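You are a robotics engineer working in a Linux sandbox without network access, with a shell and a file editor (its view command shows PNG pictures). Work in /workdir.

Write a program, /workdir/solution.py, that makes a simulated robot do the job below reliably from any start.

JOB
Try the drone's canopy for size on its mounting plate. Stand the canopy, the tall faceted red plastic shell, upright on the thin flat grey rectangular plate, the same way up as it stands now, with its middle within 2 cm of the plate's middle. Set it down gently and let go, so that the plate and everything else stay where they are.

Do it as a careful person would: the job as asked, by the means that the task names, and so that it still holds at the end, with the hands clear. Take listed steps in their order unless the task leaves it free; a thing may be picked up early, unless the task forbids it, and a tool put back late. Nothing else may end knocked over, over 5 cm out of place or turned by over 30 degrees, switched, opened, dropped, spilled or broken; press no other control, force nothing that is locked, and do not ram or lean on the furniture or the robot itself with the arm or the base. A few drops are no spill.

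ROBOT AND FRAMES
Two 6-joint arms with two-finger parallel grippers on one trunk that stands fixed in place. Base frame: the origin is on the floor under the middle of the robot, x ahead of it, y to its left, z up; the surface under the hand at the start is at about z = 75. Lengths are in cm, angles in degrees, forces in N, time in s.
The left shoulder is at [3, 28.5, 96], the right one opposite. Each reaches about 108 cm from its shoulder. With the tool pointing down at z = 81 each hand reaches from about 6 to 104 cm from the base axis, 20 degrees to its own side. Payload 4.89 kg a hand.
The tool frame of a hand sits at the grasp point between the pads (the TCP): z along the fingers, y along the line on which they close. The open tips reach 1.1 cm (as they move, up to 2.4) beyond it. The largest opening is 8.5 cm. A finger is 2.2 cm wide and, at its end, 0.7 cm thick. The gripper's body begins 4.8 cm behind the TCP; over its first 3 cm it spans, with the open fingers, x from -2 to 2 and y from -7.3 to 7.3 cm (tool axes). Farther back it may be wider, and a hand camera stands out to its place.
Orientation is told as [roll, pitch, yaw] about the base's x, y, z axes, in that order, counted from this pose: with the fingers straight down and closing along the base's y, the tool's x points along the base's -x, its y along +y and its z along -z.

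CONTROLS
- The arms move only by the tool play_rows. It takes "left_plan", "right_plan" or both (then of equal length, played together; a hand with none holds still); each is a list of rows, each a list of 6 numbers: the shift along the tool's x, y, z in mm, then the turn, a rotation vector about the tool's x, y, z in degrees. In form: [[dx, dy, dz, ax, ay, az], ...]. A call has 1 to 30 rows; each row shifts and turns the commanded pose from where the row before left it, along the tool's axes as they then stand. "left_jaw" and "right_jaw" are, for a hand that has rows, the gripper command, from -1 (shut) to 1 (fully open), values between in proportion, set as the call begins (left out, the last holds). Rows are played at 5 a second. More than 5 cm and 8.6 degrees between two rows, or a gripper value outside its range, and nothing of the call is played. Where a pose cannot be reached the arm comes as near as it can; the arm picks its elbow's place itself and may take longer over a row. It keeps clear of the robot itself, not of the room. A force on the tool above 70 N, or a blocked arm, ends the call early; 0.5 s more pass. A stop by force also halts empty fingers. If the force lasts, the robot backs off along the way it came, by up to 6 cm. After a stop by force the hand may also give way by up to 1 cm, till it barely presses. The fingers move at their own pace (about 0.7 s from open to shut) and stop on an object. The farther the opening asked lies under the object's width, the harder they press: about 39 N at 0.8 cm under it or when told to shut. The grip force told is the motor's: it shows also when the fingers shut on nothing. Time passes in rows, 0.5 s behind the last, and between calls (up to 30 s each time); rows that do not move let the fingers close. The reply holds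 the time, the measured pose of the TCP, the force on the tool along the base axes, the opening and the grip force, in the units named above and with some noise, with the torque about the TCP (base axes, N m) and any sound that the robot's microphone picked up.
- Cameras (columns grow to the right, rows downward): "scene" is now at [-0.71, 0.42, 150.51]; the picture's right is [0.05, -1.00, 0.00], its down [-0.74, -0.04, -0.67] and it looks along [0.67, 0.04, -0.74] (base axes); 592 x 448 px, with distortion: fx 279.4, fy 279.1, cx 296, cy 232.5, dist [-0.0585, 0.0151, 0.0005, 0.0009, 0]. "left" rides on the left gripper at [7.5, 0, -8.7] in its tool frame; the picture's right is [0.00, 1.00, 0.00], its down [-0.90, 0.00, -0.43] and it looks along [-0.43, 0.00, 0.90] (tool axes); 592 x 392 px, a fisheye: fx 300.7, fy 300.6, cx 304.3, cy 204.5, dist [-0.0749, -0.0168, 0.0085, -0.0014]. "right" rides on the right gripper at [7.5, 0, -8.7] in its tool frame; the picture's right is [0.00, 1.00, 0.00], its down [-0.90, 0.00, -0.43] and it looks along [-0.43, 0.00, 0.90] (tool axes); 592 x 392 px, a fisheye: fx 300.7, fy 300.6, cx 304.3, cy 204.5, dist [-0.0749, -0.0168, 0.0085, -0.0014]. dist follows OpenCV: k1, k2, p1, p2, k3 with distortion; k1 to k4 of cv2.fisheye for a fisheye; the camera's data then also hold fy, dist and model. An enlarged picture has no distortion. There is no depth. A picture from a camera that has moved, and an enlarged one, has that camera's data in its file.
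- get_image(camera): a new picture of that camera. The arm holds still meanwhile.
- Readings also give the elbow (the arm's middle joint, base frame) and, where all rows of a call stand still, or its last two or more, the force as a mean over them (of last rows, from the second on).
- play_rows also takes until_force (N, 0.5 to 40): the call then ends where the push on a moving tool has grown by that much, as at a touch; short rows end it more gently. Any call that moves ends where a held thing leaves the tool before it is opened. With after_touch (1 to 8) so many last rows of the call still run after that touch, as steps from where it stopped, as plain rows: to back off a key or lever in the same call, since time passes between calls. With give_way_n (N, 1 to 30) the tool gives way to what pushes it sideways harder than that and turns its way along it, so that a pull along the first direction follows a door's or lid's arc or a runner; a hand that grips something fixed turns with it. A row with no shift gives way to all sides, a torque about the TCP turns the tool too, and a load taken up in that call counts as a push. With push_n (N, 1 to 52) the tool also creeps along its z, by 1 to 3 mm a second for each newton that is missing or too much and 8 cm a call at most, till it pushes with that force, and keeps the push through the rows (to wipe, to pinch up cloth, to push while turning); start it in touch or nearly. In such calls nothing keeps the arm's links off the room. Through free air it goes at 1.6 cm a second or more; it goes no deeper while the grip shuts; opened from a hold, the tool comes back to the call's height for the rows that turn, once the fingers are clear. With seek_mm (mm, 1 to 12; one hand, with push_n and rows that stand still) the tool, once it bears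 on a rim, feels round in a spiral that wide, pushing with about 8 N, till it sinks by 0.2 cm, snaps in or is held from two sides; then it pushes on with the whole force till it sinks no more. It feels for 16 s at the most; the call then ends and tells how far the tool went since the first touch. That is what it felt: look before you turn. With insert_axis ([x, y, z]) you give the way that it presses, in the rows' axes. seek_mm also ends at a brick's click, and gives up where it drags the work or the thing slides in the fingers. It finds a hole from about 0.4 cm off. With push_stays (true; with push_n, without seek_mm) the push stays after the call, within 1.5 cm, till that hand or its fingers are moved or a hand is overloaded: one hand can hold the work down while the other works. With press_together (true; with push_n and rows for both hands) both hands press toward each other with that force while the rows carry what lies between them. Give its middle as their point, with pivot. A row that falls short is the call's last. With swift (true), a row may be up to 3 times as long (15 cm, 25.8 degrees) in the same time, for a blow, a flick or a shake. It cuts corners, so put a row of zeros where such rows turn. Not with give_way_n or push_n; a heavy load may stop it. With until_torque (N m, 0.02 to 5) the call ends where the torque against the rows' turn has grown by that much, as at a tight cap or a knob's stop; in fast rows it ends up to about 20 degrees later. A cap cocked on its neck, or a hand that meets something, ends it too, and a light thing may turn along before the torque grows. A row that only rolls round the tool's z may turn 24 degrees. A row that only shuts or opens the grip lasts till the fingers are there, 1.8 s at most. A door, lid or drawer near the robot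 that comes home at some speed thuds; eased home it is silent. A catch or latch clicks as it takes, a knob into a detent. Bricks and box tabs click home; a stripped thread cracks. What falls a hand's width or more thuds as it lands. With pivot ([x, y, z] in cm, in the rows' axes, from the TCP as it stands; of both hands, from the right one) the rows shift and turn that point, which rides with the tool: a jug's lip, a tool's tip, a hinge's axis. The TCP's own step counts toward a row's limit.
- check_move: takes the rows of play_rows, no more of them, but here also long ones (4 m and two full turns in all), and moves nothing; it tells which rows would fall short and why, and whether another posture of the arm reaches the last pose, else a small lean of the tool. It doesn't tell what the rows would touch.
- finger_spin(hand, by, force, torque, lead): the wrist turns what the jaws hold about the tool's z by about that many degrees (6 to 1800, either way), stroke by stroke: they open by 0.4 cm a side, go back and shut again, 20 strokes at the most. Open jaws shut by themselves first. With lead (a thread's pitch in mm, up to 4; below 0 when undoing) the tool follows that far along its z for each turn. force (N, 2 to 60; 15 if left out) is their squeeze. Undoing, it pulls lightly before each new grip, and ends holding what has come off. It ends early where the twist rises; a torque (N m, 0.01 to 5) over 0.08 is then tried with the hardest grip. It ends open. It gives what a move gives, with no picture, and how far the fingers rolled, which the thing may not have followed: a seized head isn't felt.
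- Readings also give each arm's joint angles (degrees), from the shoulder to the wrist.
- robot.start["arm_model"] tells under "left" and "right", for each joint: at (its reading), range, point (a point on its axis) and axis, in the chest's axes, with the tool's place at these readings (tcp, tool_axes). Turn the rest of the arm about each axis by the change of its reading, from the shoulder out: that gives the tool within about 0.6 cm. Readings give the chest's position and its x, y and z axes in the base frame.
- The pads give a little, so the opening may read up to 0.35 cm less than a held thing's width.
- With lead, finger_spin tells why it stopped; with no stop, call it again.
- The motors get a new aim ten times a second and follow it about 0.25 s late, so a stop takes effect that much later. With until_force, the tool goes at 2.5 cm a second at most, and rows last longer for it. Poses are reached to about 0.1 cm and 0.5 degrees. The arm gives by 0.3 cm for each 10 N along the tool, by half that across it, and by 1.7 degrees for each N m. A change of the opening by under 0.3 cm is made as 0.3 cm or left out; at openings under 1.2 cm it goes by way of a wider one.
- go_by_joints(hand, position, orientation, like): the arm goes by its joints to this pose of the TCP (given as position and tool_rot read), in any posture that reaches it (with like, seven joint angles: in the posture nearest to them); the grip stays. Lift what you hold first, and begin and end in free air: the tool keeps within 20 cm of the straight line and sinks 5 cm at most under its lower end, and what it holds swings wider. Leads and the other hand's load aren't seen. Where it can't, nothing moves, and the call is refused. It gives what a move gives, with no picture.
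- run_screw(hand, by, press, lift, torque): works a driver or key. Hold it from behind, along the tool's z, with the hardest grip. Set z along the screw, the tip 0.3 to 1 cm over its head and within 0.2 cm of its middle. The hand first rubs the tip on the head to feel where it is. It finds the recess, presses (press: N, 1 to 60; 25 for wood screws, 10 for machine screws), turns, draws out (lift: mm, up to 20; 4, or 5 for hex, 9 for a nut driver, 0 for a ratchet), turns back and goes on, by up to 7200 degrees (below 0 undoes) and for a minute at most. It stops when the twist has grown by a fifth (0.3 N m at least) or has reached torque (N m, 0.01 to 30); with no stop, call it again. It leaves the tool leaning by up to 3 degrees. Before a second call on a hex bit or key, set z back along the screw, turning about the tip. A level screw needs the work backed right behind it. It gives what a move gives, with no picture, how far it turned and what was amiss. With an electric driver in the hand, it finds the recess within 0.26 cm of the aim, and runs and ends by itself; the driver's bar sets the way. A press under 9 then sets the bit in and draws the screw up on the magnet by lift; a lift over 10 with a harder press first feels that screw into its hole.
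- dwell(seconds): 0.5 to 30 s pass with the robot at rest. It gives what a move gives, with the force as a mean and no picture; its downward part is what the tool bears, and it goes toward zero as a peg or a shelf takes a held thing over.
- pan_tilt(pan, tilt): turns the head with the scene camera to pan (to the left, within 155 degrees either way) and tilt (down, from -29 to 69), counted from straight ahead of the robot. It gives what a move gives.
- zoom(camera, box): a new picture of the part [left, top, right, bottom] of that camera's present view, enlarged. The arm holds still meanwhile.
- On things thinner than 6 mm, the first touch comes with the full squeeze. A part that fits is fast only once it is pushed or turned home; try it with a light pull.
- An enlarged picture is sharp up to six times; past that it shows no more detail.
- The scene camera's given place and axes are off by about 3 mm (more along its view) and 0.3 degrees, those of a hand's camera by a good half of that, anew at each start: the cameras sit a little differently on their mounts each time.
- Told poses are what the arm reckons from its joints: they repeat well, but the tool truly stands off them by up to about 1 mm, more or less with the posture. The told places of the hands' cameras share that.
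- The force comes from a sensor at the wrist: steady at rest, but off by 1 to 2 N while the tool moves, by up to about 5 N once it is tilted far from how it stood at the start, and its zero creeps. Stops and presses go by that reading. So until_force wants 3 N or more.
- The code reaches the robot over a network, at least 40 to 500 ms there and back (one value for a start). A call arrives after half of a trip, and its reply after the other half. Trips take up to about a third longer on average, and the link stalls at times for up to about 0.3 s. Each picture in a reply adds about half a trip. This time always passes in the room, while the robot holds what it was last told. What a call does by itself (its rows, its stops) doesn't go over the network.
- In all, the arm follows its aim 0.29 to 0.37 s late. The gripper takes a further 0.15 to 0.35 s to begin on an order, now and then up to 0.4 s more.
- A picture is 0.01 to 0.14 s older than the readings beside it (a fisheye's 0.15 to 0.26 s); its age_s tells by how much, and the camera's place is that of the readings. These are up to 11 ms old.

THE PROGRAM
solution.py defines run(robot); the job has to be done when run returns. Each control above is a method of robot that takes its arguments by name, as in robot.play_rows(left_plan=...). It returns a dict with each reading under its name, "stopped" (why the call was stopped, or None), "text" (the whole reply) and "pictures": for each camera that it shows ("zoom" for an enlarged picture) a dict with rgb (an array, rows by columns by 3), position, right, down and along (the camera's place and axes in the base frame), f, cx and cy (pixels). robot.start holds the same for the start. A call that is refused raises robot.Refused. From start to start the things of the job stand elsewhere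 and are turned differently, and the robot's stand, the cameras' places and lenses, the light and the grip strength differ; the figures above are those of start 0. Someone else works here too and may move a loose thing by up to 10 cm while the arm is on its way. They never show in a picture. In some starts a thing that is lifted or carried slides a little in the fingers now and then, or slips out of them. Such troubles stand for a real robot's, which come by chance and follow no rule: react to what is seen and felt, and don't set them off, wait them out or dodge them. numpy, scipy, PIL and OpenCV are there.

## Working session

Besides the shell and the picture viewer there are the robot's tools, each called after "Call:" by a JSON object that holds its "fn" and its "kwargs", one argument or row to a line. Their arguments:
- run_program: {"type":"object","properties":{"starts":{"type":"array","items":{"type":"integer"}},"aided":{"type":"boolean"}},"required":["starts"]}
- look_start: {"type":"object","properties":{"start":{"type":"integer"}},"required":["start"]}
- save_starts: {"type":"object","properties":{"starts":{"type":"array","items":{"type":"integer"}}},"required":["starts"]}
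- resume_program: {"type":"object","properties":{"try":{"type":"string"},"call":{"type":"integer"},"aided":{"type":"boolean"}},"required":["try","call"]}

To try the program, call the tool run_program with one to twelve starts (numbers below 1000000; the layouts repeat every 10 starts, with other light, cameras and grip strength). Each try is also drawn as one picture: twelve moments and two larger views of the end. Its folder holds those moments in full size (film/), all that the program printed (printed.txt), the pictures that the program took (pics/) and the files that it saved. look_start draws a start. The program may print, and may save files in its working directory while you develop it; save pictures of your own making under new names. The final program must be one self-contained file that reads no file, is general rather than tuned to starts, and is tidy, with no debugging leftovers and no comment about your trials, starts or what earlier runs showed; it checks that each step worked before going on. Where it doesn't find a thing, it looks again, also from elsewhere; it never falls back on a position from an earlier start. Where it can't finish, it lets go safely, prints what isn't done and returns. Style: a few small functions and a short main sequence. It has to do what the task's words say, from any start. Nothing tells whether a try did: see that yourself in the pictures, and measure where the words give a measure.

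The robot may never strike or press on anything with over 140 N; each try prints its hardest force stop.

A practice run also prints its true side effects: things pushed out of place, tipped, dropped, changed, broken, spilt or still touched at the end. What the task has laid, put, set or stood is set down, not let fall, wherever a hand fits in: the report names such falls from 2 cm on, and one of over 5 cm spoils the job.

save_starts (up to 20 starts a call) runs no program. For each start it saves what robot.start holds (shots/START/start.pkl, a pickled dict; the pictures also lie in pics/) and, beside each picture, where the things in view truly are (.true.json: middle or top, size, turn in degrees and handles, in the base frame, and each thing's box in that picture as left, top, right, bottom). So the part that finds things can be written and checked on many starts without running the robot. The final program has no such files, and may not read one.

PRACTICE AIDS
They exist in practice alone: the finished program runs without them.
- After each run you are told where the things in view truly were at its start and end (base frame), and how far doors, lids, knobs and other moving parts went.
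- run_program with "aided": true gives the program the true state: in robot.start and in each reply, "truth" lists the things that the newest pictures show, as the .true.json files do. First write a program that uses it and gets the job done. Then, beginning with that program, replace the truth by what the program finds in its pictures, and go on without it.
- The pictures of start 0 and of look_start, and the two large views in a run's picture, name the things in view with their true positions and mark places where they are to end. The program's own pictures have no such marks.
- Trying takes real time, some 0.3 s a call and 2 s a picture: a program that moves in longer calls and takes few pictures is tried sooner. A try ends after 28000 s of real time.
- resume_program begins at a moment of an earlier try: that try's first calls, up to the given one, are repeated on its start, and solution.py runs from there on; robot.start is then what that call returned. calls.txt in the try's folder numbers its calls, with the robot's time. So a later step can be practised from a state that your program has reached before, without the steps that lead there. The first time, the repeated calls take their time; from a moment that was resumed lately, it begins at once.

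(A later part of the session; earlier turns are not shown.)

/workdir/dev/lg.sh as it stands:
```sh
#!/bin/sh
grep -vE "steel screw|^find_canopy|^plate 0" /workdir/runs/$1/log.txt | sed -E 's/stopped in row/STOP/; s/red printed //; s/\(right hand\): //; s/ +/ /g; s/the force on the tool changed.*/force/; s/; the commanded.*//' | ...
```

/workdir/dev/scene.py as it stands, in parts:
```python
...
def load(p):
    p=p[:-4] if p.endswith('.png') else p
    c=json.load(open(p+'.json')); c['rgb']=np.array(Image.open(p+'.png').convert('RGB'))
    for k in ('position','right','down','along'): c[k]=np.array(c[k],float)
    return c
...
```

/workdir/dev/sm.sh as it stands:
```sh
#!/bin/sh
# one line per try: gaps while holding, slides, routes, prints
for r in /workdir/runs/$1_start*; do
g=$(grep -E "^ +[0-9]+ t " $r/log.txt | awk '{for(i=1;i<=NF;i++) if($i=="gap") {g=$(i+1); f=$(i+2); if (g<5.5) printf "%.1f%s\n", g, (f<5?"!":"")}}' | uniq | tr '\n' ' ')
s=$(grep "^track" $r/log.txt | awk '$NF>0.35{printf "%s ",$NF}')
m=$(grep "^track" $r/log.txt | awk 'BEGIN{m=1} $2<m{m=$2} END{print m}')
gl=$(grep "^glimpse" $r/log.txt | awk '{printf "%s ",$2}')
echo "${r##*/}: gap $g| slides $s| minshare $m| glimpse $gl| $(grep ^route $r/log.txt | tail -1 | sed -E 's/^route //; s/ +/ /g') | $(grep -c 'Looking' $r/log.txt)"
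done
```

Call:
{"fn": "run_program", "kwargs": {
  "starts": [125,126,127,128,129,130,131,132,133,134,135,136]
}}

```text
start 125: the program ran to its end; ended at 142 s after 70 calls; force stops 0; side effects: none; picture: runs/020_start125/film.png
truly, at the start (base frame, cm): red printed canopy middle [96.2, -3.4, 79.7], turned -90.0 degrees; grey mounting plate middle [87.9, -5.2, 75.6], turned -142.0 degrees; red propeller nut middle [63.6, 37.1, 94.7], turned -90.0 degrees; motor bell middle [63.6, 37.1, 92.5], turned to 0.0 degrees (shut 0.0, open 360.0); quadcopter middle [80.0, 21.4, 83.9], turned -90.0 degrees; soldering station power button middle [75.7, -46.2, 81.4], slid to -0.0 (shut 0.0, open 0.2); black power lead middle [72.7, 29.8, 78.1]; red power lead middle [73.2, 29.5, 78.1]; quadcopter's amber plug middle [71.8, 27.2, 76.7], turned -28.0 degrees; flight battery's amber socket middle [71.2, 26.0, 76.6], turned -28.0 degrees; pliers handle middle [66.2, 36.0, 75.9], turned to -0.0 degrees (shut 0.0, open 35.0); temperature dial middle [74.9, -45.4, 77.6], turned to -60.0 degrees (shut -60.0, open 60.0); red battery lead middle [71.7, 21.4, 78.5]; black battery lead middle [71.5, 21.7, 78.3]; iron cord middle [60.0, -31.3, 75.4]; long-nose pliers middle [64.5, 34.4, 75.9], turned -85.0 degrees
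truly, at the end (base frame, cm): red printed canopy middle [86.6, -5.3, 80.4], turned -81.0 degrees; grey mounting plate middle [87.9, -5.2, 75.6], turned -142.0 degrees; red propeller nut middle [63.6, 37.1, 94.7], turned -90.0 degrees; motor bell middle [63.6, 37.1, 92.5], turned to 0.0 degrees (shut 0.0, open 360.0); red propeller nut middle [96.4, 3.0, 94.7], turned -90.0 degrees; motor bell middle [96.4, 3.0, 92.5], turned to 0.0 degrees (shut 0.0, open 360.0); quadcopter middle [80.0, 21.4, 83.9], turned -90.0 degrees; black power lead middle [72.7, 29.8, 78.1]; red power lead middle [73.2, 29.5, 78.1]; tail light button middle [92.5, -13.4, 78.7], slid to -0.0 (shut 0.0, open 0.2); blue painter's tape middle [94.6, -16.0, 80.0], turned -98.0 degrees; red tail light middle [91.5, -10.1, 77.4], turned -100.0 degrees; quadcopter's amber plug middle [71.8, 27.2, 76.7], turned -28.0 degrees; flight battery's amber socket middle [71.2, 26.0, 76.6], turned -28.0 degrees; pliers handle middle [66.2, 36.0, 75.9], turned to -0.0 degrees (shut 0.0, open 35.0); red battery lead middle [71.7, 21.4, 78.5]
truly, parts that move: motor bell turns from 0 (shut) to 360 (open) degrees: 0 at the start, 0 to 0 on the way, 0 at the end; soldering station power button slides from 0 (shut) to 2 (open) mm: -0 at the start, -0 to -0 on the way, -0 at the end; pliers handle turns from 0 (shut) to 35 (open) degrees: -0 at the start, -0 to -0 on the way, -0 at the end; temperature dial turns from -60 (shut) to 60 (open) degrees: -60 at the start, -60 to -60 on the way, -60 at the end; motor bell turns from 0 (shut) to 360 (open) degrees: 0 at the start, 0 to 0 on the way, 0 at the end; motor bell turns from 0 (shut) to 360 (open) degrees: 0 at the start, 0 to 0 on the way, 0 at the end; tail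 light button slides from 0 (shut) to 2 (open) mm: -0 at the start, -0 to -0 on the way, -0 at the end; motor bell turns from 0 (shut) to 360 (open) degrees: 0 at the start, 0 to 0 on the way, 0 at the end
Done: the canopy stands on the plate.

start 126: the program ran to its end; ended at 171 s after 70 calls; force stops 0; side effects: none; picture: runs/020_start126/film.png
truly, at the start (base frame, cm): red printed canopy middle [96.2, -8.4, 79.7], turned -90.0 degrees; grey mounting plate middle [87.9, -10.2, 75.6], turned -142.0 degrees; red propeller nut middle [63.6, -2.0, 94.7], turned -90.0 degrees; motor bell middle [63.6, -2.0, 92.5], turned to 0.0 degrees (shut 0.0, open 360.0); red propeller nut middle [63.6, 32.1, 94.7], turned -90.0 degrees; motor bell middle [63.6, 32.1, 92.5], turned to 0.0 degrees (shut 0.0, open 360.0); iron cord middle [60.0, -36.3, 75.4]; spare radio receiver middle [62.0, 0.6, 76.3], turned -63.0 degrees; red battery lead middle [71.7, 16.4, 78.5]; black battery lead middle [71.5, 16.7, 78.3]; quadcopter middle [80.0, 16.4, 83.9], turned -90.0 degrees; flight battery's amber socket middle [71.2, 21.0, 76.6], turned -28.0 degrees; quadcopter's amber plug middle [71.8, 22.2, 76.7], turned -28.0 degrees; black power lead middle [72.7, 24.8, 78.1]; long-nose pliers middle [64.5, 29.4, 75.9], turned -85.0 degrees; red power lead middle [73.2, 24.5, 78.1]
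truly, at the end (base frame, cm): red printed canopy middle [86.8, -10.4, 80.4], turned -81.0 degrees; grey mounting plate middle [87.9, -10.2, 75.6], turned -142.0 degrees; red propeller nut middle [96.4, -2.0, 94.7], turned -90.0 degrees; motor bell middle [96.4, -2.0, 92.5], turned to 0.0 degrees (shut 0.0, open 360.0); red propeller nut middle [63.6, -2.0, 94.7], turned -90.0 degrees; motor bell middle [63.6, -2.0, 92.5], turned to 0.0 degrees (shut 0.0, open 360.0); red propeller nut middle [63.6, 32.1, 94.7], turned -90.0 degrees; motor bell middle [63.6, 32.1, 92.5], turned to 0.0 degrees (shut 0.0, open 360.0); tail light button middle [92.5, -18.4, 78.7], slid to -0.0 (shut 0.0, open 0.2); blue painter's tape middle [94.6, -21.0, 80.0], turned -98.0 degrees; red tail light middle [91.5, -15.1, 77.4], turned -100.0 degrees; soldering iron middle [77.0, -13.8, 76.3], turned -136.0 degrees; long steel screw middle [84.6, -7.0, 75.7], turned -50.0 degrees; long steel screw middle [85.1, -6.1, 75.7], turned -47.0 degrees; long steel screw middle [85.1, -5.3, 75.7], turned -44.0 degrees; long steel screw middle [85.3, -4.7, 75.7], turned -45.0 degrees
truly, parts that move: motor bell turns from 0 (shut) to 360 (open) degrees: 0 at the start, 0 to 0 on the way, 0 at the end; motor bell turns from 0 (shut) to 360 (open) degrees: 0 at the start, 0 to 0 on the way, 0 at the end; motor bell turns from 0 (shut) to 360 (open) degrees: 0 at the start, 0 to 0 on the way, 0 at the end; tail light button slides from 0 (shut) to 2 (open) mm: -0 at the start, -0 to -0 on the way, -0 at the end; soldering station power button slides from 0 (shut) to 2 (open) mm: -0 at the start, -0 to -0 on the way, -0 at the end; 9 mm box's right catch turns from 0 (shut) to 80 (open) degrees: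 -0 at the start, -0 to -0 on the way, -0 at the end; motor bell turns from 0 (shut) to 360 (open) degrees: 0 at the start, 0 to 0 on the way, 0 at the end; 9 mm box's left catch turns from 0 (shut) to 80 (open) degrees: -0 at the start, -0 to -0 on the way, -0 at the end
Done: the canopy stands on the plate.

start 127: the program ran to its end; ended at 153 s after 70 calls; force stops 0; side effects: none; picture: runs/020_start127/film.png
truly, at the start (base frame, cm): red printed canopy middle [101.2, -3.4, 79.7], turned -90.0 degrees; grey mounting plate middle [92.9, -5.2, 75.6], turned -142.0 degrees; red propeller nut middle [68.6, 37.1, 94.7], turned -90.0 degrees; motor bell middle [68.6, 37.1, 92.5], turned to 0.0 degrees (shut 0.0, open 360.0); red propeller nut middle [68.6, 3.0, 94.7], turned -90.0 degrees; motor bell middle [68.6, 3.0, 92.5], turned to 0.0 degrees (shut 0.0, open 360.0); spare radio receiver middle [67.0, 5.6, 76.3], turned -63.0 degrees; soldering station power button middle [80.7, -46.2, 81.4], slid to -0.0 (shut 0.0, open 0.2); red battery lead middle [76.7, 21.4, 78.5]; black battery lead middle [76.5, 21.7, 78.3]; iron cord middle [65.0, -31.3, 75.4]; flight battery's amber socket middle [76.2, 26.0, 76.6], turned -28.0 degrees; temperature dial middle [79.9, -45.4, 77.6], turned to -60.0 degrees (shut -60.0, open 60.0); quadcopter middle [85.0, 21.4, 83.9], turned -90.0 degrees; quadcopter's amber plug middle [76.8, 27.2, 76.7], turned -28.0 degrees; black power lead middle [77.7, 29.8, 78.1]
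truly, at the end (base frame, cm): red printed canopy middle [91.7, -5.4, 80.4], turned -81.0 degrees; grey mounting plate middle [92.9, -5.2, 75.6], turned -142.0 degrees; red propeller nut middle [101.4, 3.0, 94.7], turned -90.0 degrees; motor bell middle [68.6, 37.1, 92.5], turned to 0.0 degrees (shut 0.0, open 360.0); motor bell middle [101.4, 3.0, 92.5], turned to 0.0 degrees (shut 0.0, open 360.0); red propeller nut middle [68.6, 3.0, 94.7], turned -90.0 degrees; motor bell middle [68.6, 3.0, 92.5], turned to 0.0 degrees (shut 0.0, open 360.0); tail light button middle [97.5, -13.4, 78.7], slid to -0.0 (shut 0.0, open 0.2); blue painter's tape middle [99.6, -16.0, 80.0], turned -98.0 degrees; red tail light middle [96.5, -10.1, 77.4], turned -100.0 degrees; spare radio receiver middle [67.0, 5.6, 76.3], turned -63.0 degrees; soldering iron middle [82.0, -8.8, 76.3], turned -136.0 degrees; red battery lead middle [76.7, 21.4, 78.5]; black battery lead middle [76.5, 21.7, 78.3]; long steel screw middle [89.6, -2.0, 75.7], turned -50.0 degrees; long steel screw middle [90.1, -1.1, 75.7], turned -47.0 degrees
truly, parts that move: motor bell turns from 0 (shut) to 360 (open) degrees: 0 at the start, 0 to 0 on the way, 0 at the end; motor bell turns from 0 (shut) to 360 (open) degrees: 0 at the start, 0 to 0 on the way, 0 at the end; soldering station power button slides from 0 (shut) to 2 (open) mm: -0 at the start, -0 to -0 on the way, -0 at the end; temperature dial turns from -60 (shut) to 60 (open) degrees: -60 at the start, -60 to -60 on the way, -60 at the end; motor bell turns from 0 (shut) to 360 (open) degrees: 0 at the start, 0 to 0 on the way, 0 at the end; tail light button slides from 0 (shut) to 2 (open) mm: -0 at the start, -0 to -0 on the way, -0 at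 the end; motor bell turns from 0 (shut) to 360 (open) degrees: 0 at the start, 0 to 0 on the way, 0 at the end
Done: the canopy stands on the plate.

start 128: the program ran to its end; ended at 145 s after 70 calls; force stops 0; side effects: none; picture: runs/020_start128/film.png
truly, at the start (base frame, cm): red printed canopy middle [96.2, -3.4, 79.7], turned -90.0 degrees; grey mounting plate middle [87.9, -5.2, 75.6], turned -142.0 degrees; red propeller nut middle [63.6, 3.0, 94.7], turned -90.0 degrees; motor bell middle [63.6, 3.0, 92.5], turned to 0.0 degrees (shut 0.0, open 360.0); red propeller nut middle [63.6, 37.0, 94.7], turned -90.0 degrees; motor bell middle [63.6, 37.0, 92.5], turned to 0.0 degrees (shut 0.0, open 360.0); quadcopter middle [80.0, 21.4, 83.9], turned -90.0 degrees; red battery lead middle [71.7, 21.3, 78.5]; black battery lead middle [71.5, 21.7, 78.3]; flight battery middle [77.4, 19.2, 81.4], turned -90.0 degrees; flight battery's amber socket middle [71.2, 26.0, 76.6], turned -28.0 degrees; spare radio receiver middle [62.0, 5.6, 76.3], turned -63.0 degrees; red power lead middle [73.2, 29.4, 78.1]; black power lead middle [72.7, 29.8, 78.1]; quadcopter's amber plug middle [71.8, 27.2, 76.7], turned -28.0 degrees; iron cord middle [60.0, -31.3, 75.4]
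truly, at the end (base frame, cm): red printed canopy middle [86.9, -5.5, 80.4], turned -81.0 degrees; grey mounting plate middle [87.7, -5.2, 75.6], turned -142.0 degrees; red propeller nut middle [63.6, 3.0, 94.7], turned -90.0 degrees; motor bell middle [63.6, 3.0, 92.5], turned to 0.0 degrees (shut 0.0, open 360.0); red propeller nut middle [96.4, 3.0, 94.7], turned -90.0 degrees; red propeller nut middle [63.6, 37.0, 94.7], turned -90.0 degrees; motor bell middle [96.4, 3.0, 92.5], turned to 0.0 degrees (shut 0.0, open 360.0); motor bell middle [63.6, 37.0, 92.5], turned to 0.0 degrees (shut 0.0, open 360.0); quadcopter middle [80.0, 21.4, 83.9], turned -90.0 degrees; tail light button middle [92.5, -13.4, 78.7], slid to -0.0 (shut 0.0, open 0.2); blue painter's tape middle [94.6, -16.0, 80.0], turned -98.0 degrees; red battery lead middle [71.7, 21.3, 78.5]; red tail light middle [91.5, -10.2, 77.4], turned -101.0 degrees; black battery lead middle [71.5, 21.7, 78.3]; flight battery middle [77.4, 19.2, 81.4], turned -90.0 degrees; soldering iron middle [77.0, -8.8, 76.3], turned -136.0 degrees
truly, parts that move: motor bell turns from 0 (shut) to 360 (open) degrees: 0 at the start, 0 to 0 on the way, 0 at the end; motor bell turns from 0 (shut) to 360 (open) degrees: 0 at the start, 0 to 0 on the way, 0 at the end; motor bell turns from 0 (shut) to 360 (open) degrees: 0 at the start, 0 to 0 on the way, 0 at the end; tail light button slides from 0 (shut) to 2 (open) mm: -0 at the start, -0 to -0 on the way, -0 at the end; motor bell turns from 0 (shut) to 360 (open) degrees: 0 at the start, 0 to 0 on the way, 0 at the end; soldering station power button slides from 0 (shut) to 2 (open) mm: -0 at the start, -0 to -0 on the way, -0 at the end
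Done: the canopy stands on the plate.

start 129: the program ran to its end; ended at 138 s after 70 calls; force stops 0; side effects: none; picture: runs/020_start129/film.png
truly, at the start (base frame, cm): red printed canopy middle [96.2, -8.4, 79.7], turned -90.0 degrees; grey mounting plate middle [87.9, -10.2, 75.6], turned -142.0 degrees; red propeller nut middle [63.6, 32.0, 94.7], turned -90.0 degrees; motor bell middle [63.6, 32.0, 92.5], turned to 0.0 degrees (shut 0.0, open 360.0); red propeller nut middle [63.6, -2.0, 94.7], turned -90.0 degrees; motor bell middle [63.6, -2.0, 92.5], turned to 0.0 degrees (shut 0.0, open 360.0); quadcopter middle [80.0, 16.4, 83.9], turned -90.0 degrees; long-nose pliers middle [64.5, 29.4, 75.9], turned -85.0 degrees; black power lead middle [72.7, 24.8, 78.1]; red battery lead middle [71.7, 16.3, 78.5]; black battery lead middle [71.5, 16.7, 78.3]; red power lead middle [73.2, 24.4, 78.1]; pliers handle middle [66.2, 31.0, 75.9], turned to -0.0 degrees (shut 0.0, open 35.0); flight battery's amber socket middle [71.2, 21.0, 76.6], turned -28.0 degrees; quadcopter's amber plug middle [71.8, 22.2, 76.7], turned -28.0 degrees; iron cord middle [60.0, -36.3, 75.4]
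truly, at the end (base frame, cm): red printed canopy middle [86.8, -10.4, 80.4], turned -81.0 degrees; grey mounting plate middle [87.9, -10.2, 75.6], turned -142.0 degrees; red propeller nut middle [63.6, 32.0, 94.7], turned -90.0 degrees; motor bell middle [63.6, 32.0, 92.5], turned to 0.0 degrees (shut 0.0, open 360.0); red propeller nut middle [96.4, -2.0, 94.7], turned -90.0 degrees; motor bell middle [96.4, -2.0, 92.5], turned to 0.0 degrees (shut 0.0, open 360.0); tail light button middle [92.5, -18.4, 78.7], slid to -0.0 (shut 0.0, open 0.2); blue painter's tape middle [94.6, -21.0, 80.0], turned -98.0 degrees; red tail light middle [91.5, -15.2, 77.4], turned -100.0 degrees; soldering iron middle [77.0, -13.8, 76.3], turned -136.0 degrees; long steel screw middle [84.6, -7.0, 75.7], turned -50.0 degrees; long steel screw middle [85.1, -6.1, 75.7], turned -47.0 degrees; long steel screw middle [85.1, -5.4, 75.7], turned -44.0 degrees; long steel screw middle [85.3, -4.7, 75.7], turned -45.0 degrees; red propeller nut middle [63.6, -2.0, 94.7], turned -90.0 degrees; long steel screw middle [85.4, -4.0, 75.7], turned -44.0 degrees
truly, parts that move: motor bell turns from 0 (shut) to 360 (open) degrees: 0 at the start, 0 to 0 on the way, 0 at the end; motor bell turns from 0 (shut) to 360 (open) degrees: 0 at the start, 0 to 0 on the way, 0 at the end; pliers handle turns from 0 (shut) to 35 (open) degrees: -0 at the start, -0 to -0 on the way, -0 at the end; motor bell turns from 0 (shut) to 360 (open) degrees: 0 at the start, 0 to 0 on the way, 0 at the end; tail light button slides from 0 (shut) to 2 (open) mm: -0 at the start, -0 to -0 on the way, -0 at the end; soldering station power button slides from 0 (shut) to 2 (open) mm: -0 at the start, -0 to -0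 on the way, -0 at the end; 9 mm box's right catch turns from 0 (shut) to 80 (open) degrees: -0 at the start, -0 to -0 on the way, -0 at the end; motor bell turns from 0 (shut) to 360 (open) degrees: 0 at the start, 0 to 0 on the way, 0 at the end
Done: the canopy stands on the plate.

start 130: the program ran to its end; ended at 555 s after 336 calls; force stops 0; side effects: printed canopy tipped; picture: runs/020_start130/film.png
truly, at the start (base frame, cm): red printed canopy middle [96.2, -8.4, 79.7], turned -90.0 degrees; grey mounting plate middle [87.9, -10.2, 75.6], turned -142.0 degrees; red propeller nut middle [63.6, 32.0, 94.7], turned -90.0 degrees; motor bell middle [63.6, 32.0, 92.5], turned to 0.0 degrees (shut 0.0, open 360.0); quadcopter middle [80.0, 16.4, 83.9], turned -90.0 degrees; iron cord middle [60.0, -36.3, 75.4]; black power lead middle [72.7, 24.8, 78.1]; red power lead middle [73.2, 24.4, 78.1]; quadcopter's amber plug middle [71.8, 22.2, 76.7], turned -28.0 degrees; red battery lead middle [71.7, 16.3, 78.5]; black battery lead middle [71.5, 16.7, 78.3]; flight battery middle [77.4, 14.2, 81.4], turned -90.0 degrees; flight battery's amber socket middle [71.2, 21.0, 76.6], turned -28.0 degrees; pliers handle middle [66.2, 31.0, 75.9], turned to -0.0 degrees (shut 0.0, open 35.0); long-nose pliers middle [64.5, 29.4, 75.9], turned -85.0 degrees; red propeller nut middle [96.4, 32.0, 94.7], turned -90.0 degrees
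truly, at the end (base frame, cm): red printed canopy middle [95.1, -0.7, 78.7], turned -67.0 degrees; grey mounting plate middle [87.9, -10.2, 75.6], turned -142.0 degrees; red propeller nut middle [63.6, 32.0, 94.7], turned -90.0 degrees; red propeller nut middle [96.4, -2.0, 94.7], turned -90.0 degrees; motor bell middle [96.4, -2.0, 92.5], turned to 0.0 degrees (shut 0.0, open 360.0); motor bell middle [63.6, 32.0, 92.5], turned to 0.0 degrees (shut 0.0, open 360.0); blue painter's tape middle [94.6, -21.0, 80.0], turned -98.0 degrees; red tail light middle [91.5, -15.2, 77.4], turned -100.0 degrees; quadcopter middle [80.0, 16.4, 83.9], turned -90.0 degrees; red tape dispenser middle [104.0, -19.9, 77.6], turned -90.0 degrees; 9 mm box's right catch middle [112.4, -15.0, 78.9], turned to -0.0 degrees (shut 0.0, open 80.0); black power lead middle [72.7, 24.8, 78.1]; red power lead middle [73.2, 24.4, 78.1]; black mains adapter middle [107.4, -4.4, 76.9], turned -79.0 degrees; soldering iron middle [77.0, -13.8, 76.3], turned -136.0 degrees; battery leaflet middle [90.6, -29.5, 75.0], its own corners [[88.1, -23.6, 75.0], [85.9, -33.9, 75.0], [93.1, -35.4, 75.0], [95.3, -25.2, 75.0]], 100% lying open
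truly, parts that move: motor bell turns from 0 (shut) to 360 (open) degrees: 0 at the start, 0 to 0 on the way, 0 at the end; pliers handle turns from 0 (shut) to 35 (open) degrees: -0 at the start, -0 to -0 on the way, -0 at the end; motor bell turns from 0 (shut) to 360 (open) degrees: 0 at the start, 0 to 0 on the way, 0 at the end; motor bell turns from 0 (shut) to 360 (open) degrees: 0 at the start, 0 to 0 on the way, 0 at the end; tail light button slides from 0 (shut) to 2 (open) mm: -0 at the start, -0 to -0 on the way, -0 at the end; motor bell turns from 0 (shut) to 360 (open) degrees: 0 at the start, 0 to 0 on the way, 0 at the end; 9 mm box's right catch turns from 0 (shut) to 80 (open) degrees: -0 at the start, -0 to -0 on the way, -0 at the end; temperature dial turns from -60 (shut) to 60 (open) degrees: -60 at the start, -60 to -60 on the way, -60 at the end
Looking again: the fingers do not hold the canopy.
Looking again: the canopy is not seen clearly.
Looking again: the canopy is not seen clearly.
Looking again: the canopy is not seen clearly.
Looking again: the canopy is not seen clearly.
Looking again: the canopy is not seen clearly.
Not done: the canopy is not seen to stand on the plate.

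start 131: the program ran to its end; ended at 153 s after 70 calls; force stops 0; side effects: none; picture: runs/020_start131/film.png
truly, at the start (base frame, cm): red printed canopy middle [101.2, -3.4, 79.7], turned -90.0 degrees; grey mounting plate middle [92.9, -5.2, 75.6], turned -142.0 degrees; red propeller nut middle [68.6, 37.0, 94.7], turned -90.0 degrees; motor bell middle [68.6, 37.0, 92.5], turned to 0.0 degrees (shut 0.0, open 360.0); quadcopter middle [85.0, 21.4, 83.9], turned -90.0 degrees; red battery lead middle [76.7, 21.3, 78.5]; black battery lead middle [76.5, 21.7, 78.3]; black power lead middle [77.7, 29.8, 78.1]; red power lead middle [78.2, 29.4, 78.1]; red propeller nut middle [68.6, 3.0, 94.7], turned -90.0 degrees; flight battery's amber socket middle [76.2, 26.0, 76.6], turned -28.0 degrees; quadcopter's amber plug middle [76.8, 27.2, 76.7], turned -28.0 degrees; motor bell middle [68.6, 3.0, 92.5], turned to 0.0 degrees (shut 0.0, open 360.0); flight battery middle [82.4, 19.2, 81.4], turned -90.0 degrees; long-nose pliers middle [69.5, 34.4, 75.9], turned -85.0 degrees; pliers handle middle [71.2, 36.0, 75.9], turned to -0.0 degrees (shut 0.0, open 35.0)
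truly, at the end (base frame, cm): red printed canopy middle [91.7, -5.5, 80.4], turned -82.0 degrees; grey mounting plate middle [92.9, -5.2, 75.6], turned -142.0 degrees; red propeller nut middle [68.6, 37.0, 94.7], turned -90.0 degrees; motor bell middle [68.6, 37.0, 92.5], turned to 0.0 degrees (shut 0.0, open 360.0); red propeller nut middle [101.4, 3.0, 94.7], turned -90.0 degrees; motor bell middle [101.4, 3.0, 92.5], turned to 0.0 degrees (shut 0.0, open 360.0); quadcopter middle [85.0, 21.4, 83.9], turned -90.0 degrees; red battery lead middle [76.7, 21.3, 78.5]; black battery lead middle [76.5, 21.7, 78.3]; tail light button middle [97.5, -13.4, 78.7], slid to -0.0 (shut 0.0, open 0.2); blue painter's tape middle [99.6, -16.0, 80.0], turned -98.0 degrees; black power lead middle [77.7, 29.8, 78.1]; red power lead middle [78.2, 29.4, 78.1]; red propeller nut middle [68.6, 3.0, 94.7], turned -90.0 degrees; flight battery's amber socket middle [76.2, 26.0, 76.6], turned -28.0 degrees; quadcopter's amber plug middle [76.8, 27.2, 76.7], turned -28.0 degrees
truly, parts that move: motor bell turns from 0 (shut) to 360 (open) degrees: 0 at the start, 0 to 0 on the way, 0 at the end; motor bell turns from 0 (shut) to 360 (open) degrees: 0 at the start, 0 to 0 on the way, 0 at the end; pliers handle turns from 0 (shut) to 35 (open) degrees: -0 at the start, -0 to -0 on the way, -0 at the end; motor bell turns from 0 (shut) to 360 (open) degrees: 0 at the start, 0 to 0 on the way, 0 at the end; tail light button slides from 0 (shut) to 2 (open) mm: -0 at the start, -0 to -0 on the way, -0 at the end; motor bell turns from 0 (shut) to 360 (open) degrees: 0 at the start, 0 to 0 on the way, 0 at the end
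Done: the canopy stands on the plate.

start 132: the program ran to its end; ended at 157 s after 70 calls; force stops 0; side effects: none; picture: runs/020_start132/film.png
truly, at the start (base frame, cm): red printed canopy middle [96.2, -3.4, 79.7], turned -90.0 degrees; grey mounting plate middle [87.9, -5.2, 75.6], turned -142.0 degrees; red propeller nut middle [63.6, 37.0, 94.7], turned -90.0 degrees; motor bell middle [63.6, 37.0, 92.5], turned to 0.0 degrees (shut 0.0, open 360.0); quadcopter middle [80.0, 21.4, 83.9], turned -90.0 degrees; red battery lead middle [71.7, 21.3, 78.5]; red propeller nut middle [63.6, 3.0, 94.7], turned -90.0 degrees; black battery lead middle [71.5, 21.7, 78.3]; motor bell middle [63.6, 3.0, 92.5], turned to 0.0 degrees (shut 0.0, open 360.0); flight battery's amber socket middle [71.2, 26.0, 76.6], turned -28.0 degrees; black power lead middle [72.7, 29.8, 78.1]; red power lead middle [73.2, 29.4, 78.1]; quadcopter's amber plug middle [71.8, 27.2, 76.7], turned -28.0 degrees; flight battery middle [77.4, 19.2, 81.4], turned -90.0 degrees; spare radio receiver middle [62.0, 5.6, 76.3], turned -63.0 degrees; long-nose pliers middle [64.5, 34.4, 75.9], turned -85.0 degrees
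truly, at the end (base frame, cm): red printed canopy middle [86.7, -5.5, 80.4], turned -82.0 degrees; grey mounting plate middle [87.9, -5.2, 75.6], turned -142.0 degrees; red propeller nut middle [63.6, 37.0, 94.7], turned -90.0 degrees; motor bell middle [63.6, 37.0, 92.5], turned to 0.0 degrees (shut 0.0, open 360.0); red propeller nut middle [96.4, 3.0, 94.7], turned -90.0 degrees; quadcopter middle [80.0, 21.4, 83.9], turned -90.0 degrees; motor bell middle [96.4, 3.0, 92.5], turned to 0.0 degrees (shut 0.0, open 360.0); red battery lead middle [71.7, 21.3, 78.5]; red propeller nut middle [63.6, 3.0, 94.7], turned -90.0 degrees; black battery lead middle [71.5, 21.7, 78.3]; motor bell middle [63.6, 3.0, 92.5], turned to 0.0 degrees (shut 0.0, open 360.0); tail light button middle [92.5, -13.4, 78.7], slid to -0.0 (shut 0.0, open 0.2); flight battery's amber socket middle [71.2, 26.0, 76.6], turned -28.0 degrees; blue painter's tape middle [94.6, -16.0, 80.0], turned -98.0 degrees; black power lead middle [72.7, 29.8, 78.1]; red power lead middle [73.2, 29.4, 78.1]
truly, parts that move: motor bell turns from 0 (shut) to 360 (open) degrees: 0 at the start, 0 to 0 on the way, 0 at the end; motor bell turns from 0 (shut) to 360 (open) degrees: 0 at the start, 0 to 0 on the way, 0 at the end; motor bell turns from 0 (shut) to 360 (open) degrees: 0 at the start, 0 to 0 on the way, 0 at the end; tail light button slides from 0 (shut) to 2 (open) mm: -0 at the start, -0 to -0 on the way, -0 at the end; motor bell turns from 0 (shut) to 360 (open) degrees: 0 at the start, 0 to 0 on the way, 0 at the end
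Done: the canopy stands on the plate.

start 133: the program ran to its end; ended at 603 s after 352 calls; force stops 0; side effects: printed canopy tipped; picture: runs/020_start133/film.png
truly, at the start (base frame, cm): red printed canopy middle [96.2, -8.4, 79.7], turned -90.0 degrees; grey mounting plate middle [87.9, -10.2, 75.6], turned -142.0 degrees; red propeller nut middle [63.6, -2.0, 94.7], turned -90.0 degrees; motor bell middle [63.6, -2.0, 92.5], turned to 0.0 degrees (shut 0.0, open 360.0); red propeller nut middle [63.6, 32.0, 94.7], turned -90.0 degrees; motor bell middle [63.6, 32.0, 92.5], turned to 0.0 degrees (shut 0.0, open 360.0); iron cord middle [60.0, -36.3, 75.4]; spare radio receiver middle [62.0, 0.6, 76.3], turned -63.0 degrees; red battery lead middle [71.7, 16.3, 78.5]; black battery lead middle [71.5, 16.7, 78.3]; quadcopter middle [80.0, 16.4, 83.9], turned -90.0 degrees; flight battery's amber socket middle [71.2, 21.0, 76.6], turned -28.0 degrees; quadcopter's amber plug middle [71.8, 22.2, 76.7], turned -28.0 degrees; black power lead middle [72.7, 24.8, 78.1]; red power lead middle [73.2, 24.4, 78.1]; long-nose pliers middle [64.5, 29.4, 75.9], turned -85.0 degrees
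truly, at the end (base frame, cm): red printed canopy middle [94.7, -1.1, 78.6], turned -66.0 degrees; grey mounting plate middle [87.9, -10.2, 75.6], turned -142.0 degrees; red propeller nut middle [96.4, -2.0, 94.7], turned -90.0 degrees; motor bell middle [96.4, -2.0, 92.5], turned to 0.0 degrees (shut 0.0, open 360.0); blue painter's tape middle [94.6, -21.0, 80.0], turned -98.0 degrees; red propeller nut middle [63.6, -2.0, 94.7], turned -90.0 degrees; motor bell middle [63.6, -2.0, 92.5], turned to 0.0 degrees (shut 0.0, open 360.0); red propeller nut middle [63.6, 32.0, 94.7], turned -90.0 degrees; motor bell middle [63.6, 32.0, 92.5], turned to 0.0 degrees (shut 0.0, open 360.0); red tail light middle [91.5, -15.2, 77.4], turned -100.0 degrees; red tape dispenser middle [104.0, -19.9, 77.6], turned -90.0 degrees; long steel screw middle [85.4, -3.4, 75.7], turned -45.0 degrees; long steel screw middle [85.4, -2.8, 75.7], turned -47.0 degrees; 9 mm box's right catch middle [112.4, -15.0, 78.9], turned to -0.0 degrees (shut 0.0, open 80.0); spare radio receiver middle [62.0, 0.6, 76.3], turned -63.0 degrees; black mains adapter middle [107.4, -4.4, 76.9], turned -79.0 degrees
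truly, parts that move: motor bell turns from 0 (shut) to 360 (open) degrees: 0 at the start, 0 to 0 on the way, 0 at the end; motor bell turns from 0 (shut) to 360 (open) degrees: 0 at the start, 0 to 0 on the way, 0 at the end; motor bell turns from 0 (shut) to 360 (open) degrees: 0 at the start, 0 to 0 on the way, 0 at the end; tail light button slides from 0 (shut) to 2 (open) mm: -0 at the start, -0 to -0 on the way, -0 at the end; soldering station power button slides from 0 (shut) to 2 (open) mm: -0 at the start, -0 to -0 on the way, -0 at the end; 9 mm box's right catch turns from 0 (shut) to 80 (open) degrees: -0 at the start, -0 to -0 on the way, -0 at the end; motor bell turns from 0 (shut) to 360 (open) degrees: 0 at the start, 0 to 0 on the way, 0 at the end; 9 mm box's left catch turns from 0 (shut) to 80 (open) degrees: -0 at the start, -0 to -0 on the way, -0 at the end
Looking again: the fingers do not hold the canopy.
Looking again: the canopy is not seen clearly.
Looking again: the canopy is not seen clearly.
Looking again: the canopy is not seen clearly.
Looking again: the canopy is not seen clearly.
Looking again: the canopy is not seen clearly.
Not done: the canopy is not seen to stand on the plate.

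start 134: the program ran to its end; ended at 145 s after 70 calls; force stops 0; side effects: none; picture: runs/020_start134/film.png
truly, at the start (base frame, cm): red printed canopy middle [101.2, -3.4, 79.7], turned -90.0 degrees; grey mounting plate middle [92.9, -5.2, 75.6], turned -142.0 degrees; motor bell middle [68.6, 3.0, 92.5], turned to 0.0 degrees (shut 0.0, open 360.0); motor bell middle [68.6, 37.0, 92.5], turned to 0.0 degrees (shut 0.0, open 360.0); iron cord middle [65.0, -31.3, 75.4]; spare radio receiver middle [67.0, 5.6, 76.3], turned -63.0 degrees; red battery lead middle [76.7, 21.3, 78.5]; black battery lead middle [76.5, 21.7, 78.3]; five-wire signal lead middle [65.7, -0.6, 75.7], turned -90.0 degrees; four-wire signal lead middle [70.7, -6.9, 75.8], turned -90.0 degrees; flight battery's amber socket middle [76.2, 26.0, 76.6], turned -28.0 degrees; tied jumper wire bundle middle [74.7, -10.6, 75.8], turned -90.0 degrees; quadcopter middle [85.0, 21.4, 83.9], turned -90.0 degrees; long-nose pliers middle [69.5, 34.4, 75.9], turned -85.0 degrees; quadcopter's amber plug middle [76.8, 27.2, 76.7], turned -28.0 degrees; grey parts dish middle [46.5, -47.0, 76.0], turned -90.0 degrees
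truly, at the end (base frame, cm): red printed canopy middle [91.8, -5.4, 80.4], turned -81.0 degrees; grey mounting plate middle [92.9, -5.2, 75.6], turned -142.0 degrees; red propeller nut middle [101.4, 3.0, 94.7], turned -90.0 degrees; motor bell middle [101.4, 3.0, 92.5], turned to 0.0 degrees (shut 0.0, open 360.0); tail light button middle [97.5, -13.4, 78.7], slid to -0.0 (shut 0.0, open 0.2); blue painter's tape middle [99.6, -16.0, 80.0], turned -98.0 degrees; red tail light middle [96.5, -10.2, 77.4], turned -100.0 degrees; red propeller nut middle [68.6, 3.0, 94.7], turned -90.0 degrees; motor bell middle [68.6, 3.0, 92.5], turned to 0.0 degrees (shut 0.0, open 360.0); soldering iron middle [82.0, -8.8, 76.3], turned -136.0 degrees; long steel screw middle [89.6, -2.0, 75.7], turned -50.0 degrees; long steel screw middle [90.1, -1.1, 75.7], turned -47.0 degrees; long steel screw middle [90.1, -0.4, 75.7], turned -44.0 degrees; long steel screw middle [90.3, 0.3, 75.7], turned -45.0 degrees; screwdriver bit middle [81.2, -3.1, 75.7], turned 85.0 degrees; tiny black screw middle [78.5, -7.8, 75.7], turned -43.0 degrees
truly, parts that move: motor bell turns from 0 (shut) to 360 (open) degrees: 0 at the start, 0 to 0 on the way, 0 at the end; motor bell turns from 0 (shut) to 360 (open) degrees: 0 at the start, 0 to 0 on the way, 0 at the end; motor bell turns from 0 (shut) to 360 (open) degrees: 0 at the start, 0 to 0 on the way, 0 at the end; tail light button slides from 0 (shut) to 2 (open) mm: -0 at the start, -0 to -0 on the way, -0 at the end; soldering station power button slides from 0 (shut) to 2 (open) mm: -0 at the start, -0 to -0 on the way, -0 at the end; 9 mm box's right catch turns from 0 (shut) to 80 (open) degrees: -0 at the start, -0 to -0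 on the way, -0 at the end; motor bell turns from 0 (shut) to 360 (open) degrees: 0 at the start, 0 to 0 on the way, 0 at the end; temperature dial turns from -60 (shut) to 60 (open) degrees: -60 at the start, -60 to -60 on the way, -60 at the end
Done: the canopy stands on the plate.

start 135: the program ran to its end; ended at 154 s after 70 calls; force stops 0; side effects: none; picture: runs/020_start135/film.png
truly, at the start (base frame, cm): red printed canopy middle [96.2, -3.4, 79.7], turned -90.0 degrees; grey mounting plate middle [87.9, -5.2, 75.6], turned -142.0 degrees; motor bell middle [63.6, 3.0, 92.5], turned to 0.0 degrees (shut 0.0, open 360.0); iron cord middle [60.0, -31.3, 75.4]; red propeller nut middle [63.6, 37.0, 94.7], turned -90.0 degrees; soldering station power button middle [75.7, -46.2, 81.4], slid to -0.0 (shut 0.0, open 0.2); motor bell middle [63.6, 37.0, 92.5], turned to 0.0 degrees (shut 0.0, open 360.0); temperature dial middle [74.8, -45.4, 77.6], turned to -60.0 degrees (shut -60.0, open 60.0); soldering station middle [81.6, -43.0, 79.4], turned -90.0 degrees; spare radio receiver middle [62.0, 5.6, 76.3], turned -63.0 degrees; tied jumper wire bundle middle [69.7, -10.6, 75.8], turned -90.0 degrees; iron stand middle [63.0, -52.0, 77.3], turned 0.0 degrees; red battery lead middle [71.7, 21.3, 78.5]; black battery lead middle [71.5, 21.7, 78.3]; quadcopter middle [80.0, 21.4, 83.9], turned -90.0 degrees; soldering iron middle [77.0, -8.8, 76.3], turned -136.0 degrees
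truly, at the end (base frame, cm): red printed canopy middle [86.9, -5.2, 80.4], turned -81.0 degrees; grey mounting plate middle [87.9, -5.2, 75.6], turned -142.0 degrees; red propeller nut middle [96.4, 3.0, 94.7], turned -90.0 degrees; motor bell middle [96.4, 3.0, 92.5], turned to 0.0 degrees (shut 0.0, open 360.0); red propeller nut middle [63.6, 3.0, 94.7], turned -90.0 degrees; motor bell middle [63.6, 3.0, 92.5], turned to 0.0 degrees (shut 0.0, open 360.0); tail light button middle [92.5, -13.4, 78.7], slid to -0.0 (shut 0.0, open 0.2); blue painter's tape middle [94.6, -16.0, 80.0], turned -98.0 degrees; red tail light middle [91.5, -10.2, 77.4], turned -100.0 degrees; soldering iron middle [77.0, -8.8, 76.3], turned -136.0 degrees; long steel screw middle [84.6, -2.0, 75.7], turned -50.0 degrees; long steel screw middle [85.1, -1.1, 75.7], turned -47.0 degrees; red propeller nut middle [63.6, 37.0, 94.7], turned -90.0 degrees; long steel screw middle [85.1, -0.4, 75.7], turned -44.0 degrees; long steel screw middle [85.3, 0.3, 75.7], turned -45.0 degrees; long steel screw middle [85.4, 1.0, 75.7], turned -44.0 degrees
truly, parts that move: motor bell turns from 0 (shut) to 360 (open) degrees: 0 at the start, 0 to 0 on the way, 0 at the end; soldering station power button slides from 0 (shut) to 2 (open) mm: -0 at the start, -0 to -0 on the way, -0 at the end; motor bell turns from 0 (shut) to 360 (open) degrees: 0 at the start, 0 to 0 on the way, 0 at the end; temperature dial turns from -60 (shut) to 60 (open) degrees: -60 at the start, -60 to -60 on the way, -60 at the end; motor bell turns from 0 (shut) to 360 (open) degrees: 0 at the start, 0 to 0 on the way, 0 at the end; tail light button slides from 0 (shut) to 2 (open) mm: -0 at the start, -0 to -0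 on the way, -0 at the end; 9 mm box's right catch turns from 0 (shut) to 80 (open) degrees: -0 at the start, -0 to -0 on the way, -0 at the end; motor bell turns from 0 (shut) to 360 (open) degrees: 0 at the start, 0 to 0 on the way, 0 at the end
Done: the canopy stands on the plate.

start 136: the program ran to its end; ended at 143 s after 70 calls; force stops 0; side effects: none; picture: runs/020_start136/film.png
truly, at the start (base frame, cm): red printed canopy middle [96.2, -8.4, 79.7], turned -90.0 degrees; grey mounting plate middle [87.9, -10.2, 75.6], turned -142.0 degrees; motor bell middle [63.6, 32.0, 92.5], turned to 0.0 degrees (shut 0.0, open 360.0); red propeller nut middle [63.6, -2.0, 94.7], turned -90.0 degrees; motor bell middle [63.6, -2.0, 92.5], turned to 0.0 degrees (shut 0.0, open 360.0); iron cord middle [60.0, -36.3, 75.4]; long-nose pliers middle [64.5, 29.4, 75.9], turned -85.0 degrees; four-wire signal lead middle [65.7, -11.9, 75.8], turned -90.0 degrees; red battery lead middle [71.7, 16.3, 78.5]; black battery lead middle [71.5, 16.7, 78.3]; pliers handle middle [66.2, 31.0, 75.9], turned to -0.0 degrees (shut 0.0, open 35.0); tied jumper wire bundle middle [69.7, -15.6, 75.8], turned -90.0 degrees; spare radio receiver middle [62.0, 0.6, 76.3], turned -63.0 degrees; black power lead middle [72.7, 24.8, 78.1]; five-wire signal lead middle [60.7, -5.6, 75.7], turned -90.0 degrees; quadcopter middle [80.0, 16.4, 83.9], turned -90.0 degrees
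truly, at the end (base frame, cm): red printed canopy middle [86.8, -10.2, 80.4], turned -82.0 degrees; grey mounting plate middle [87.9, -10.2, 75.6], turned -142.0 degrees; red propeller nut middle [96.4, -2.0, 94.7], turned -90.0 degrees; motor bell middle [96.4, -2.0, 92.5], turned to 0.0 degrees (shut 0.0, open 360.0); motor bell middle [63.6, 32.0, 92.5], turned to 0.0 degrees (shut 0.0, open 360.0); tail light button middle [92.5, -18.4, 78.7], slid to -0.0 (shut 0.0, open 0.2); blue painter's tape middle [94.6, -21.0, 80.0], turned -98.0 degrees; red tail light middle [91.5, -15.2, 77.4], turned -100.0 degrees; soldering iron middle [77.0, -13.8, 76.3], turned -136.0 degrees; long steel screw middle [84.6, -7.0, 75.7], turned -50.0 degrees; long steel screw middle [85.1, -6.1, 75.7], turned -47.0 degrees; long steel screw middle [85.1, -5.4, 75.7], turned -44.0 degrees; red propeller nut middle [63.6, -2.0, 94.7], turned -90.0 degrees; long steel screw middle [85.3, -4.7, 75.7], turned -45.0 degrees; screwdriver bit middle [76.2, -8.1, 75.7], turned 85.0 degrees; long steel screw middle [85.4, -4.0, 75.7], turned -44.0 degrees
truly, parts that move: motor bell turns from 0 (shut) to 360 (open) degrees: 0 at the start, 0 to 0 on the way, 0 at the end; motor bell turns from 0 (shut) to 360 (open) degrees: 0 at the start, 0 to 0 on the way, 0 at the end; pliers handle turns from 0 (shut) to 35 (open) degrees: -0 at the start, -0 to -0 on the way, -0 at the end; motor bell turns from 0 (shut) to 360 (open) degrees: 0 at the start, 0 to 0 on the way, 0 at the end; tail light button slides from 0 (shut) to 2 (open) mm: -0 at the start, -0 to -0 on the way, -0 at the end; soldering station power button slides from 0 (shut) to 2 (open) mm: -0 at the start, -0 to -0 on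 the way, -0 at the end; temperature dial turns from -60 (shut) to 60 (open) degrees: -60 at the start, -60 to -60 on the way, -60 at the end; 9 mm box's right catch turns from 0 (shut) to 80 (open) degrees: -0 at the start, -0 to -0 on the way, -0 at the end
Done: the canopy stands on the plate.
```

```bash
cd /workdir; dev/sm.sh 020 | cut -c1-170; for r in 020_start130 020_start133; do dev/lg.sh $r 8,200 | grep -v ^glimpse | head -16; echo; done
```

```text
020_start125: gap 4.6 | slides | minshare 0.78| glimpse 0.97 0.96 0.93 | 40.78 (1, 3.5, 10, 4, 0) [(0.58, 0.97)] off [-1.1 -0.18] 54.95 | 0
020_start126: gap 4.7 4.6 | slides | minshare 0.84| glimpse 0.97 0.93 0.92 | 43.77 (1, 3.5, 10, 4, 0) [(0.53, 0.92)] off [-1.13 -0.32] 54.77 | 0
020_start127: gap 4.7 | slides | minshare 0.81| glimpse 0.97 0.89 0.95 | 42.29 (1, 3.5, 10, 4, 0) [(0.55, 1.01)] off [-1.1 -0.18] 54.88 | 0
020_start128: gap 4.7 | slides | minshare 0.81| glimpse 0.98 0.91 0.96 | 41.60 (1, 3.5, 10, 4, 0) [(0.54, 1.02)] off [-1.1 -0.18] 54.66 | 0
020_start129: gap 4.6 | slides | minshare 0.89| glimpse 0.98 0.94 0.87 | 42.63 (1, 3.5, 10, 4, 0) [(0.53, 1.16)] off [-1.13 -0.32] 55.09 | 0
020_start130: gap 4.6 0.0 | slides 0.36 | minshare 0.92| glimpse 0.98 0.97 | 42.57 (1, 3.5, 10, 4, 0) [(0.52, 0.9)] off [-1.1 -0.18] 54.97 | 6
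020_start131: gap 4.7 | slides | minshare 0.87| glimpse 0.97 0.88 0.93 | 42.48 (1, 4.0, 10, 4, 12) [(0.54, 0.95)] off [-1.13 -0.32] 54.66 | 0
020_start132: gap 4.6 | slides 0.42 | minshare 0.78| glimpse 0.98 0.94 0.97 | 41.32 (1, 3.5, 10, 4, 0) [(0.51, 1.05)] off [-1.02 -0.12] 54.83 | 0
020_start133: gap 4.6 2.1! 0.0 | slides | minshare 0.86| glimpse 0.97 0.90 | 41.02 (1, 3.5, 10, 4, 0) [(0.54, 1.13)] off [-1.04 -0.26] 54.73 | 6
020_start134: gap 4.6 | slides | minshare 0.85| glimpse 0.97 0.91 0.94 | 43.20 (1, 3.5, 10, 4, 0) [(0.52, 1.06)] off [-1.04 -0.26] 54.80 | 0
020_start135: gap 4.6 | slides | minshare 0.93| glimpse 0.98 0.91 0.89 | 42.46 (1, 3.5, 10, 4, 0) [(0.53, 0.91)] off [-1.05 -0.25] 54.89 | 0
020_start136: gap 4.6 | slides 0.44 | minshare 0.88| glimpse 0.98 0.96 0.89 | 45.39 (1, 3.5, 10, 4, 0) [(0.55, 0.86)] off [-1.04 -0.26] 55.14 | 0
 28 t 85.00 [97.35, -7.2, 80.08] F [0.4, -1.7, -0.4] gap 4.64 39.90 
track 0.96 [95.98 -8.03 75.29] [-0.7 -0.5 46.1] 0.36
route 42.57 (1, 3.5, 10, 4, 0) [(0.52, 0.9)] off [-1.1 -0.18] 54.97
 32 t 89.90 [97.44, -7.26, 81.89] F [0.5, -2.3, -1.8] gap 4.64 39.70 
track 0.92 [96.05 -8.14 77.1 ] [-0.5 -0.4 46.4] 0.09
 34 t 93.90 [95.09, -4.13, 82.71] F [0.8, -2.8, 2.8] gap 0.00 30.20 STOP 11 the held thing left the tool
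 35 t 96.00 [95.09, -4.11, 82.7] F [0.8, -2.3, 2.8] gap 0.00 30.00 
PRINT Looking again: the fingers do not hold the canopy.
 36 t 99.40 [95.08, -4.1, 82.71] F [0.0, -1.5, -1.0] gap 6.36 0.20 
 37 t 103.90 [90.96, -9.65, 88.12] F [-0.1, -1.0, -0.7] gap 6.36 0.00 
PRINT Looking again: the canopy is not seen clearly.
PRINT Looking again: the canopy is not seen clearly.
PRINT Looking again: the canopy is not seen clearly.
PRINT Looking again: the canopy is not seen clearly.
PRINT Looking again: the canopy is not seen clearly.
PRINT Not done: the canopy is not seen to stand on the plate.

 28 t 84.50 [97.62, -7.19, 79.98] F [-1.1, 1.3, 4.2] gap 4.63 36.30 
track 0.95 [96.27 -8.19 75.28] [ 0.2 -0.6 45.8] 0.24
route 41.02 (1, 3.5, 10, 4, 0) [(0.54, 1.13)] off [-1.04 -0.26] 54.73
 32 t 90.40 [97.84, -7.18, 81.83] F [-0.9, 1.1, 2.8] gap 4.63 37.10 
track 0.86 [96.46 -8.17 77.13] [ 0.1 -0.9 45.8] 0.08
 34 t 93.80 [95.36, -4.12, 82.12] F [-0.4, 0.5, 3.1] gap 2.09 2.50 STOP 11 the held thing left the tool
 35 t 95.90 [95.36, -4.14, 82.12] F [-0.5, 0.8, 3.2] gap 0.00 30.10 
PRINT Looking again: the fingers do not hold the canopy.
 36 t 98.80 [95.36, -4.14, 82.12] F [-0.8, 1.0, 3.2] gap 6.36 0.10 
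 37 t 103.30 [91.38, -9.66, 88.01] F [-0.5, 1.0, 3.3] gap 6.36 0.10 
PRINT Looking again: the canopy is not seen clearly.
PRINT Looking again: the canopy is not seen clearly.
PRINT Looking again: the canopy is not seen clearly.
PRINT Looking again: the canopy is not seen clearly.
PRINT Looking again: the canopy is not seen clearly.
PRINT Not done: the canopy is not seen to stand on the plate.
```

```bash
cd /workdir; cat dev/toy3.py | head -90; python - <<'E'
import json,glob
f=sorted(glob.glob('/workdir/shots/*/pics/*scene.true.json')+glob.glob('/workdir/shots/*/*scene.true.json'))[0]
d=json.load(open(f))
for t in (d if isinstance(d,list) else d.get('things',d)):
    if 'towel' in t['name'] or 'canopy' in t['name']: print(json.dumps(t)[:700])
E
```

```text
from toy2 import *
import sys
rng=np.random.default_rng(0)
def clear_h(x,y,roll,pitch,yaw):
    d.mocap_pos[:]=5
    for h in np.arange(75,78,.1):
        C=foot_at(pose([x,y,0],turn(roll,pitch,45+96-x+yaw)),h+.01); d.qpos[:3]=C[:3,3]/100; d.qpos[3:]=quat(C); mujoco.mj_forward(m,d)
        if not any(m.geom_type[g]!=5 and m.geom_type[g2]!=5 for g,g2 in d.contact.geom): return h
    return 78
mode=sys.argv[1]; print(mode)
for yaw in (0,15):
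  for roll in (-5,0,5):
    for pitch in (-4,0,5,10):
        hs=[clear_h(x,y,roll,pitch,yaw)+.35 for x,y in STOPS]
        r=[sum(drop(x,y,h,roll,pitch,(1.9,4.8),53,mode,rng,yaw) for _ in range(9)) for (x,y),h in zip(STOPS,hs)]
        print(yaw,roll,pitch,''.join(map(str,r)),sum(r),end=' | ')
    print(np.round(hs,1))
{"name": "red printed canopy", "centre": [96.2, -8.4, 79.7], "size": [8.1, 7.6, 9.4], "yaw": -90.0, "tilt": 0, "foot_top_z": [75.0, 84.4], "box": [323, 163, 340, 192]}
```

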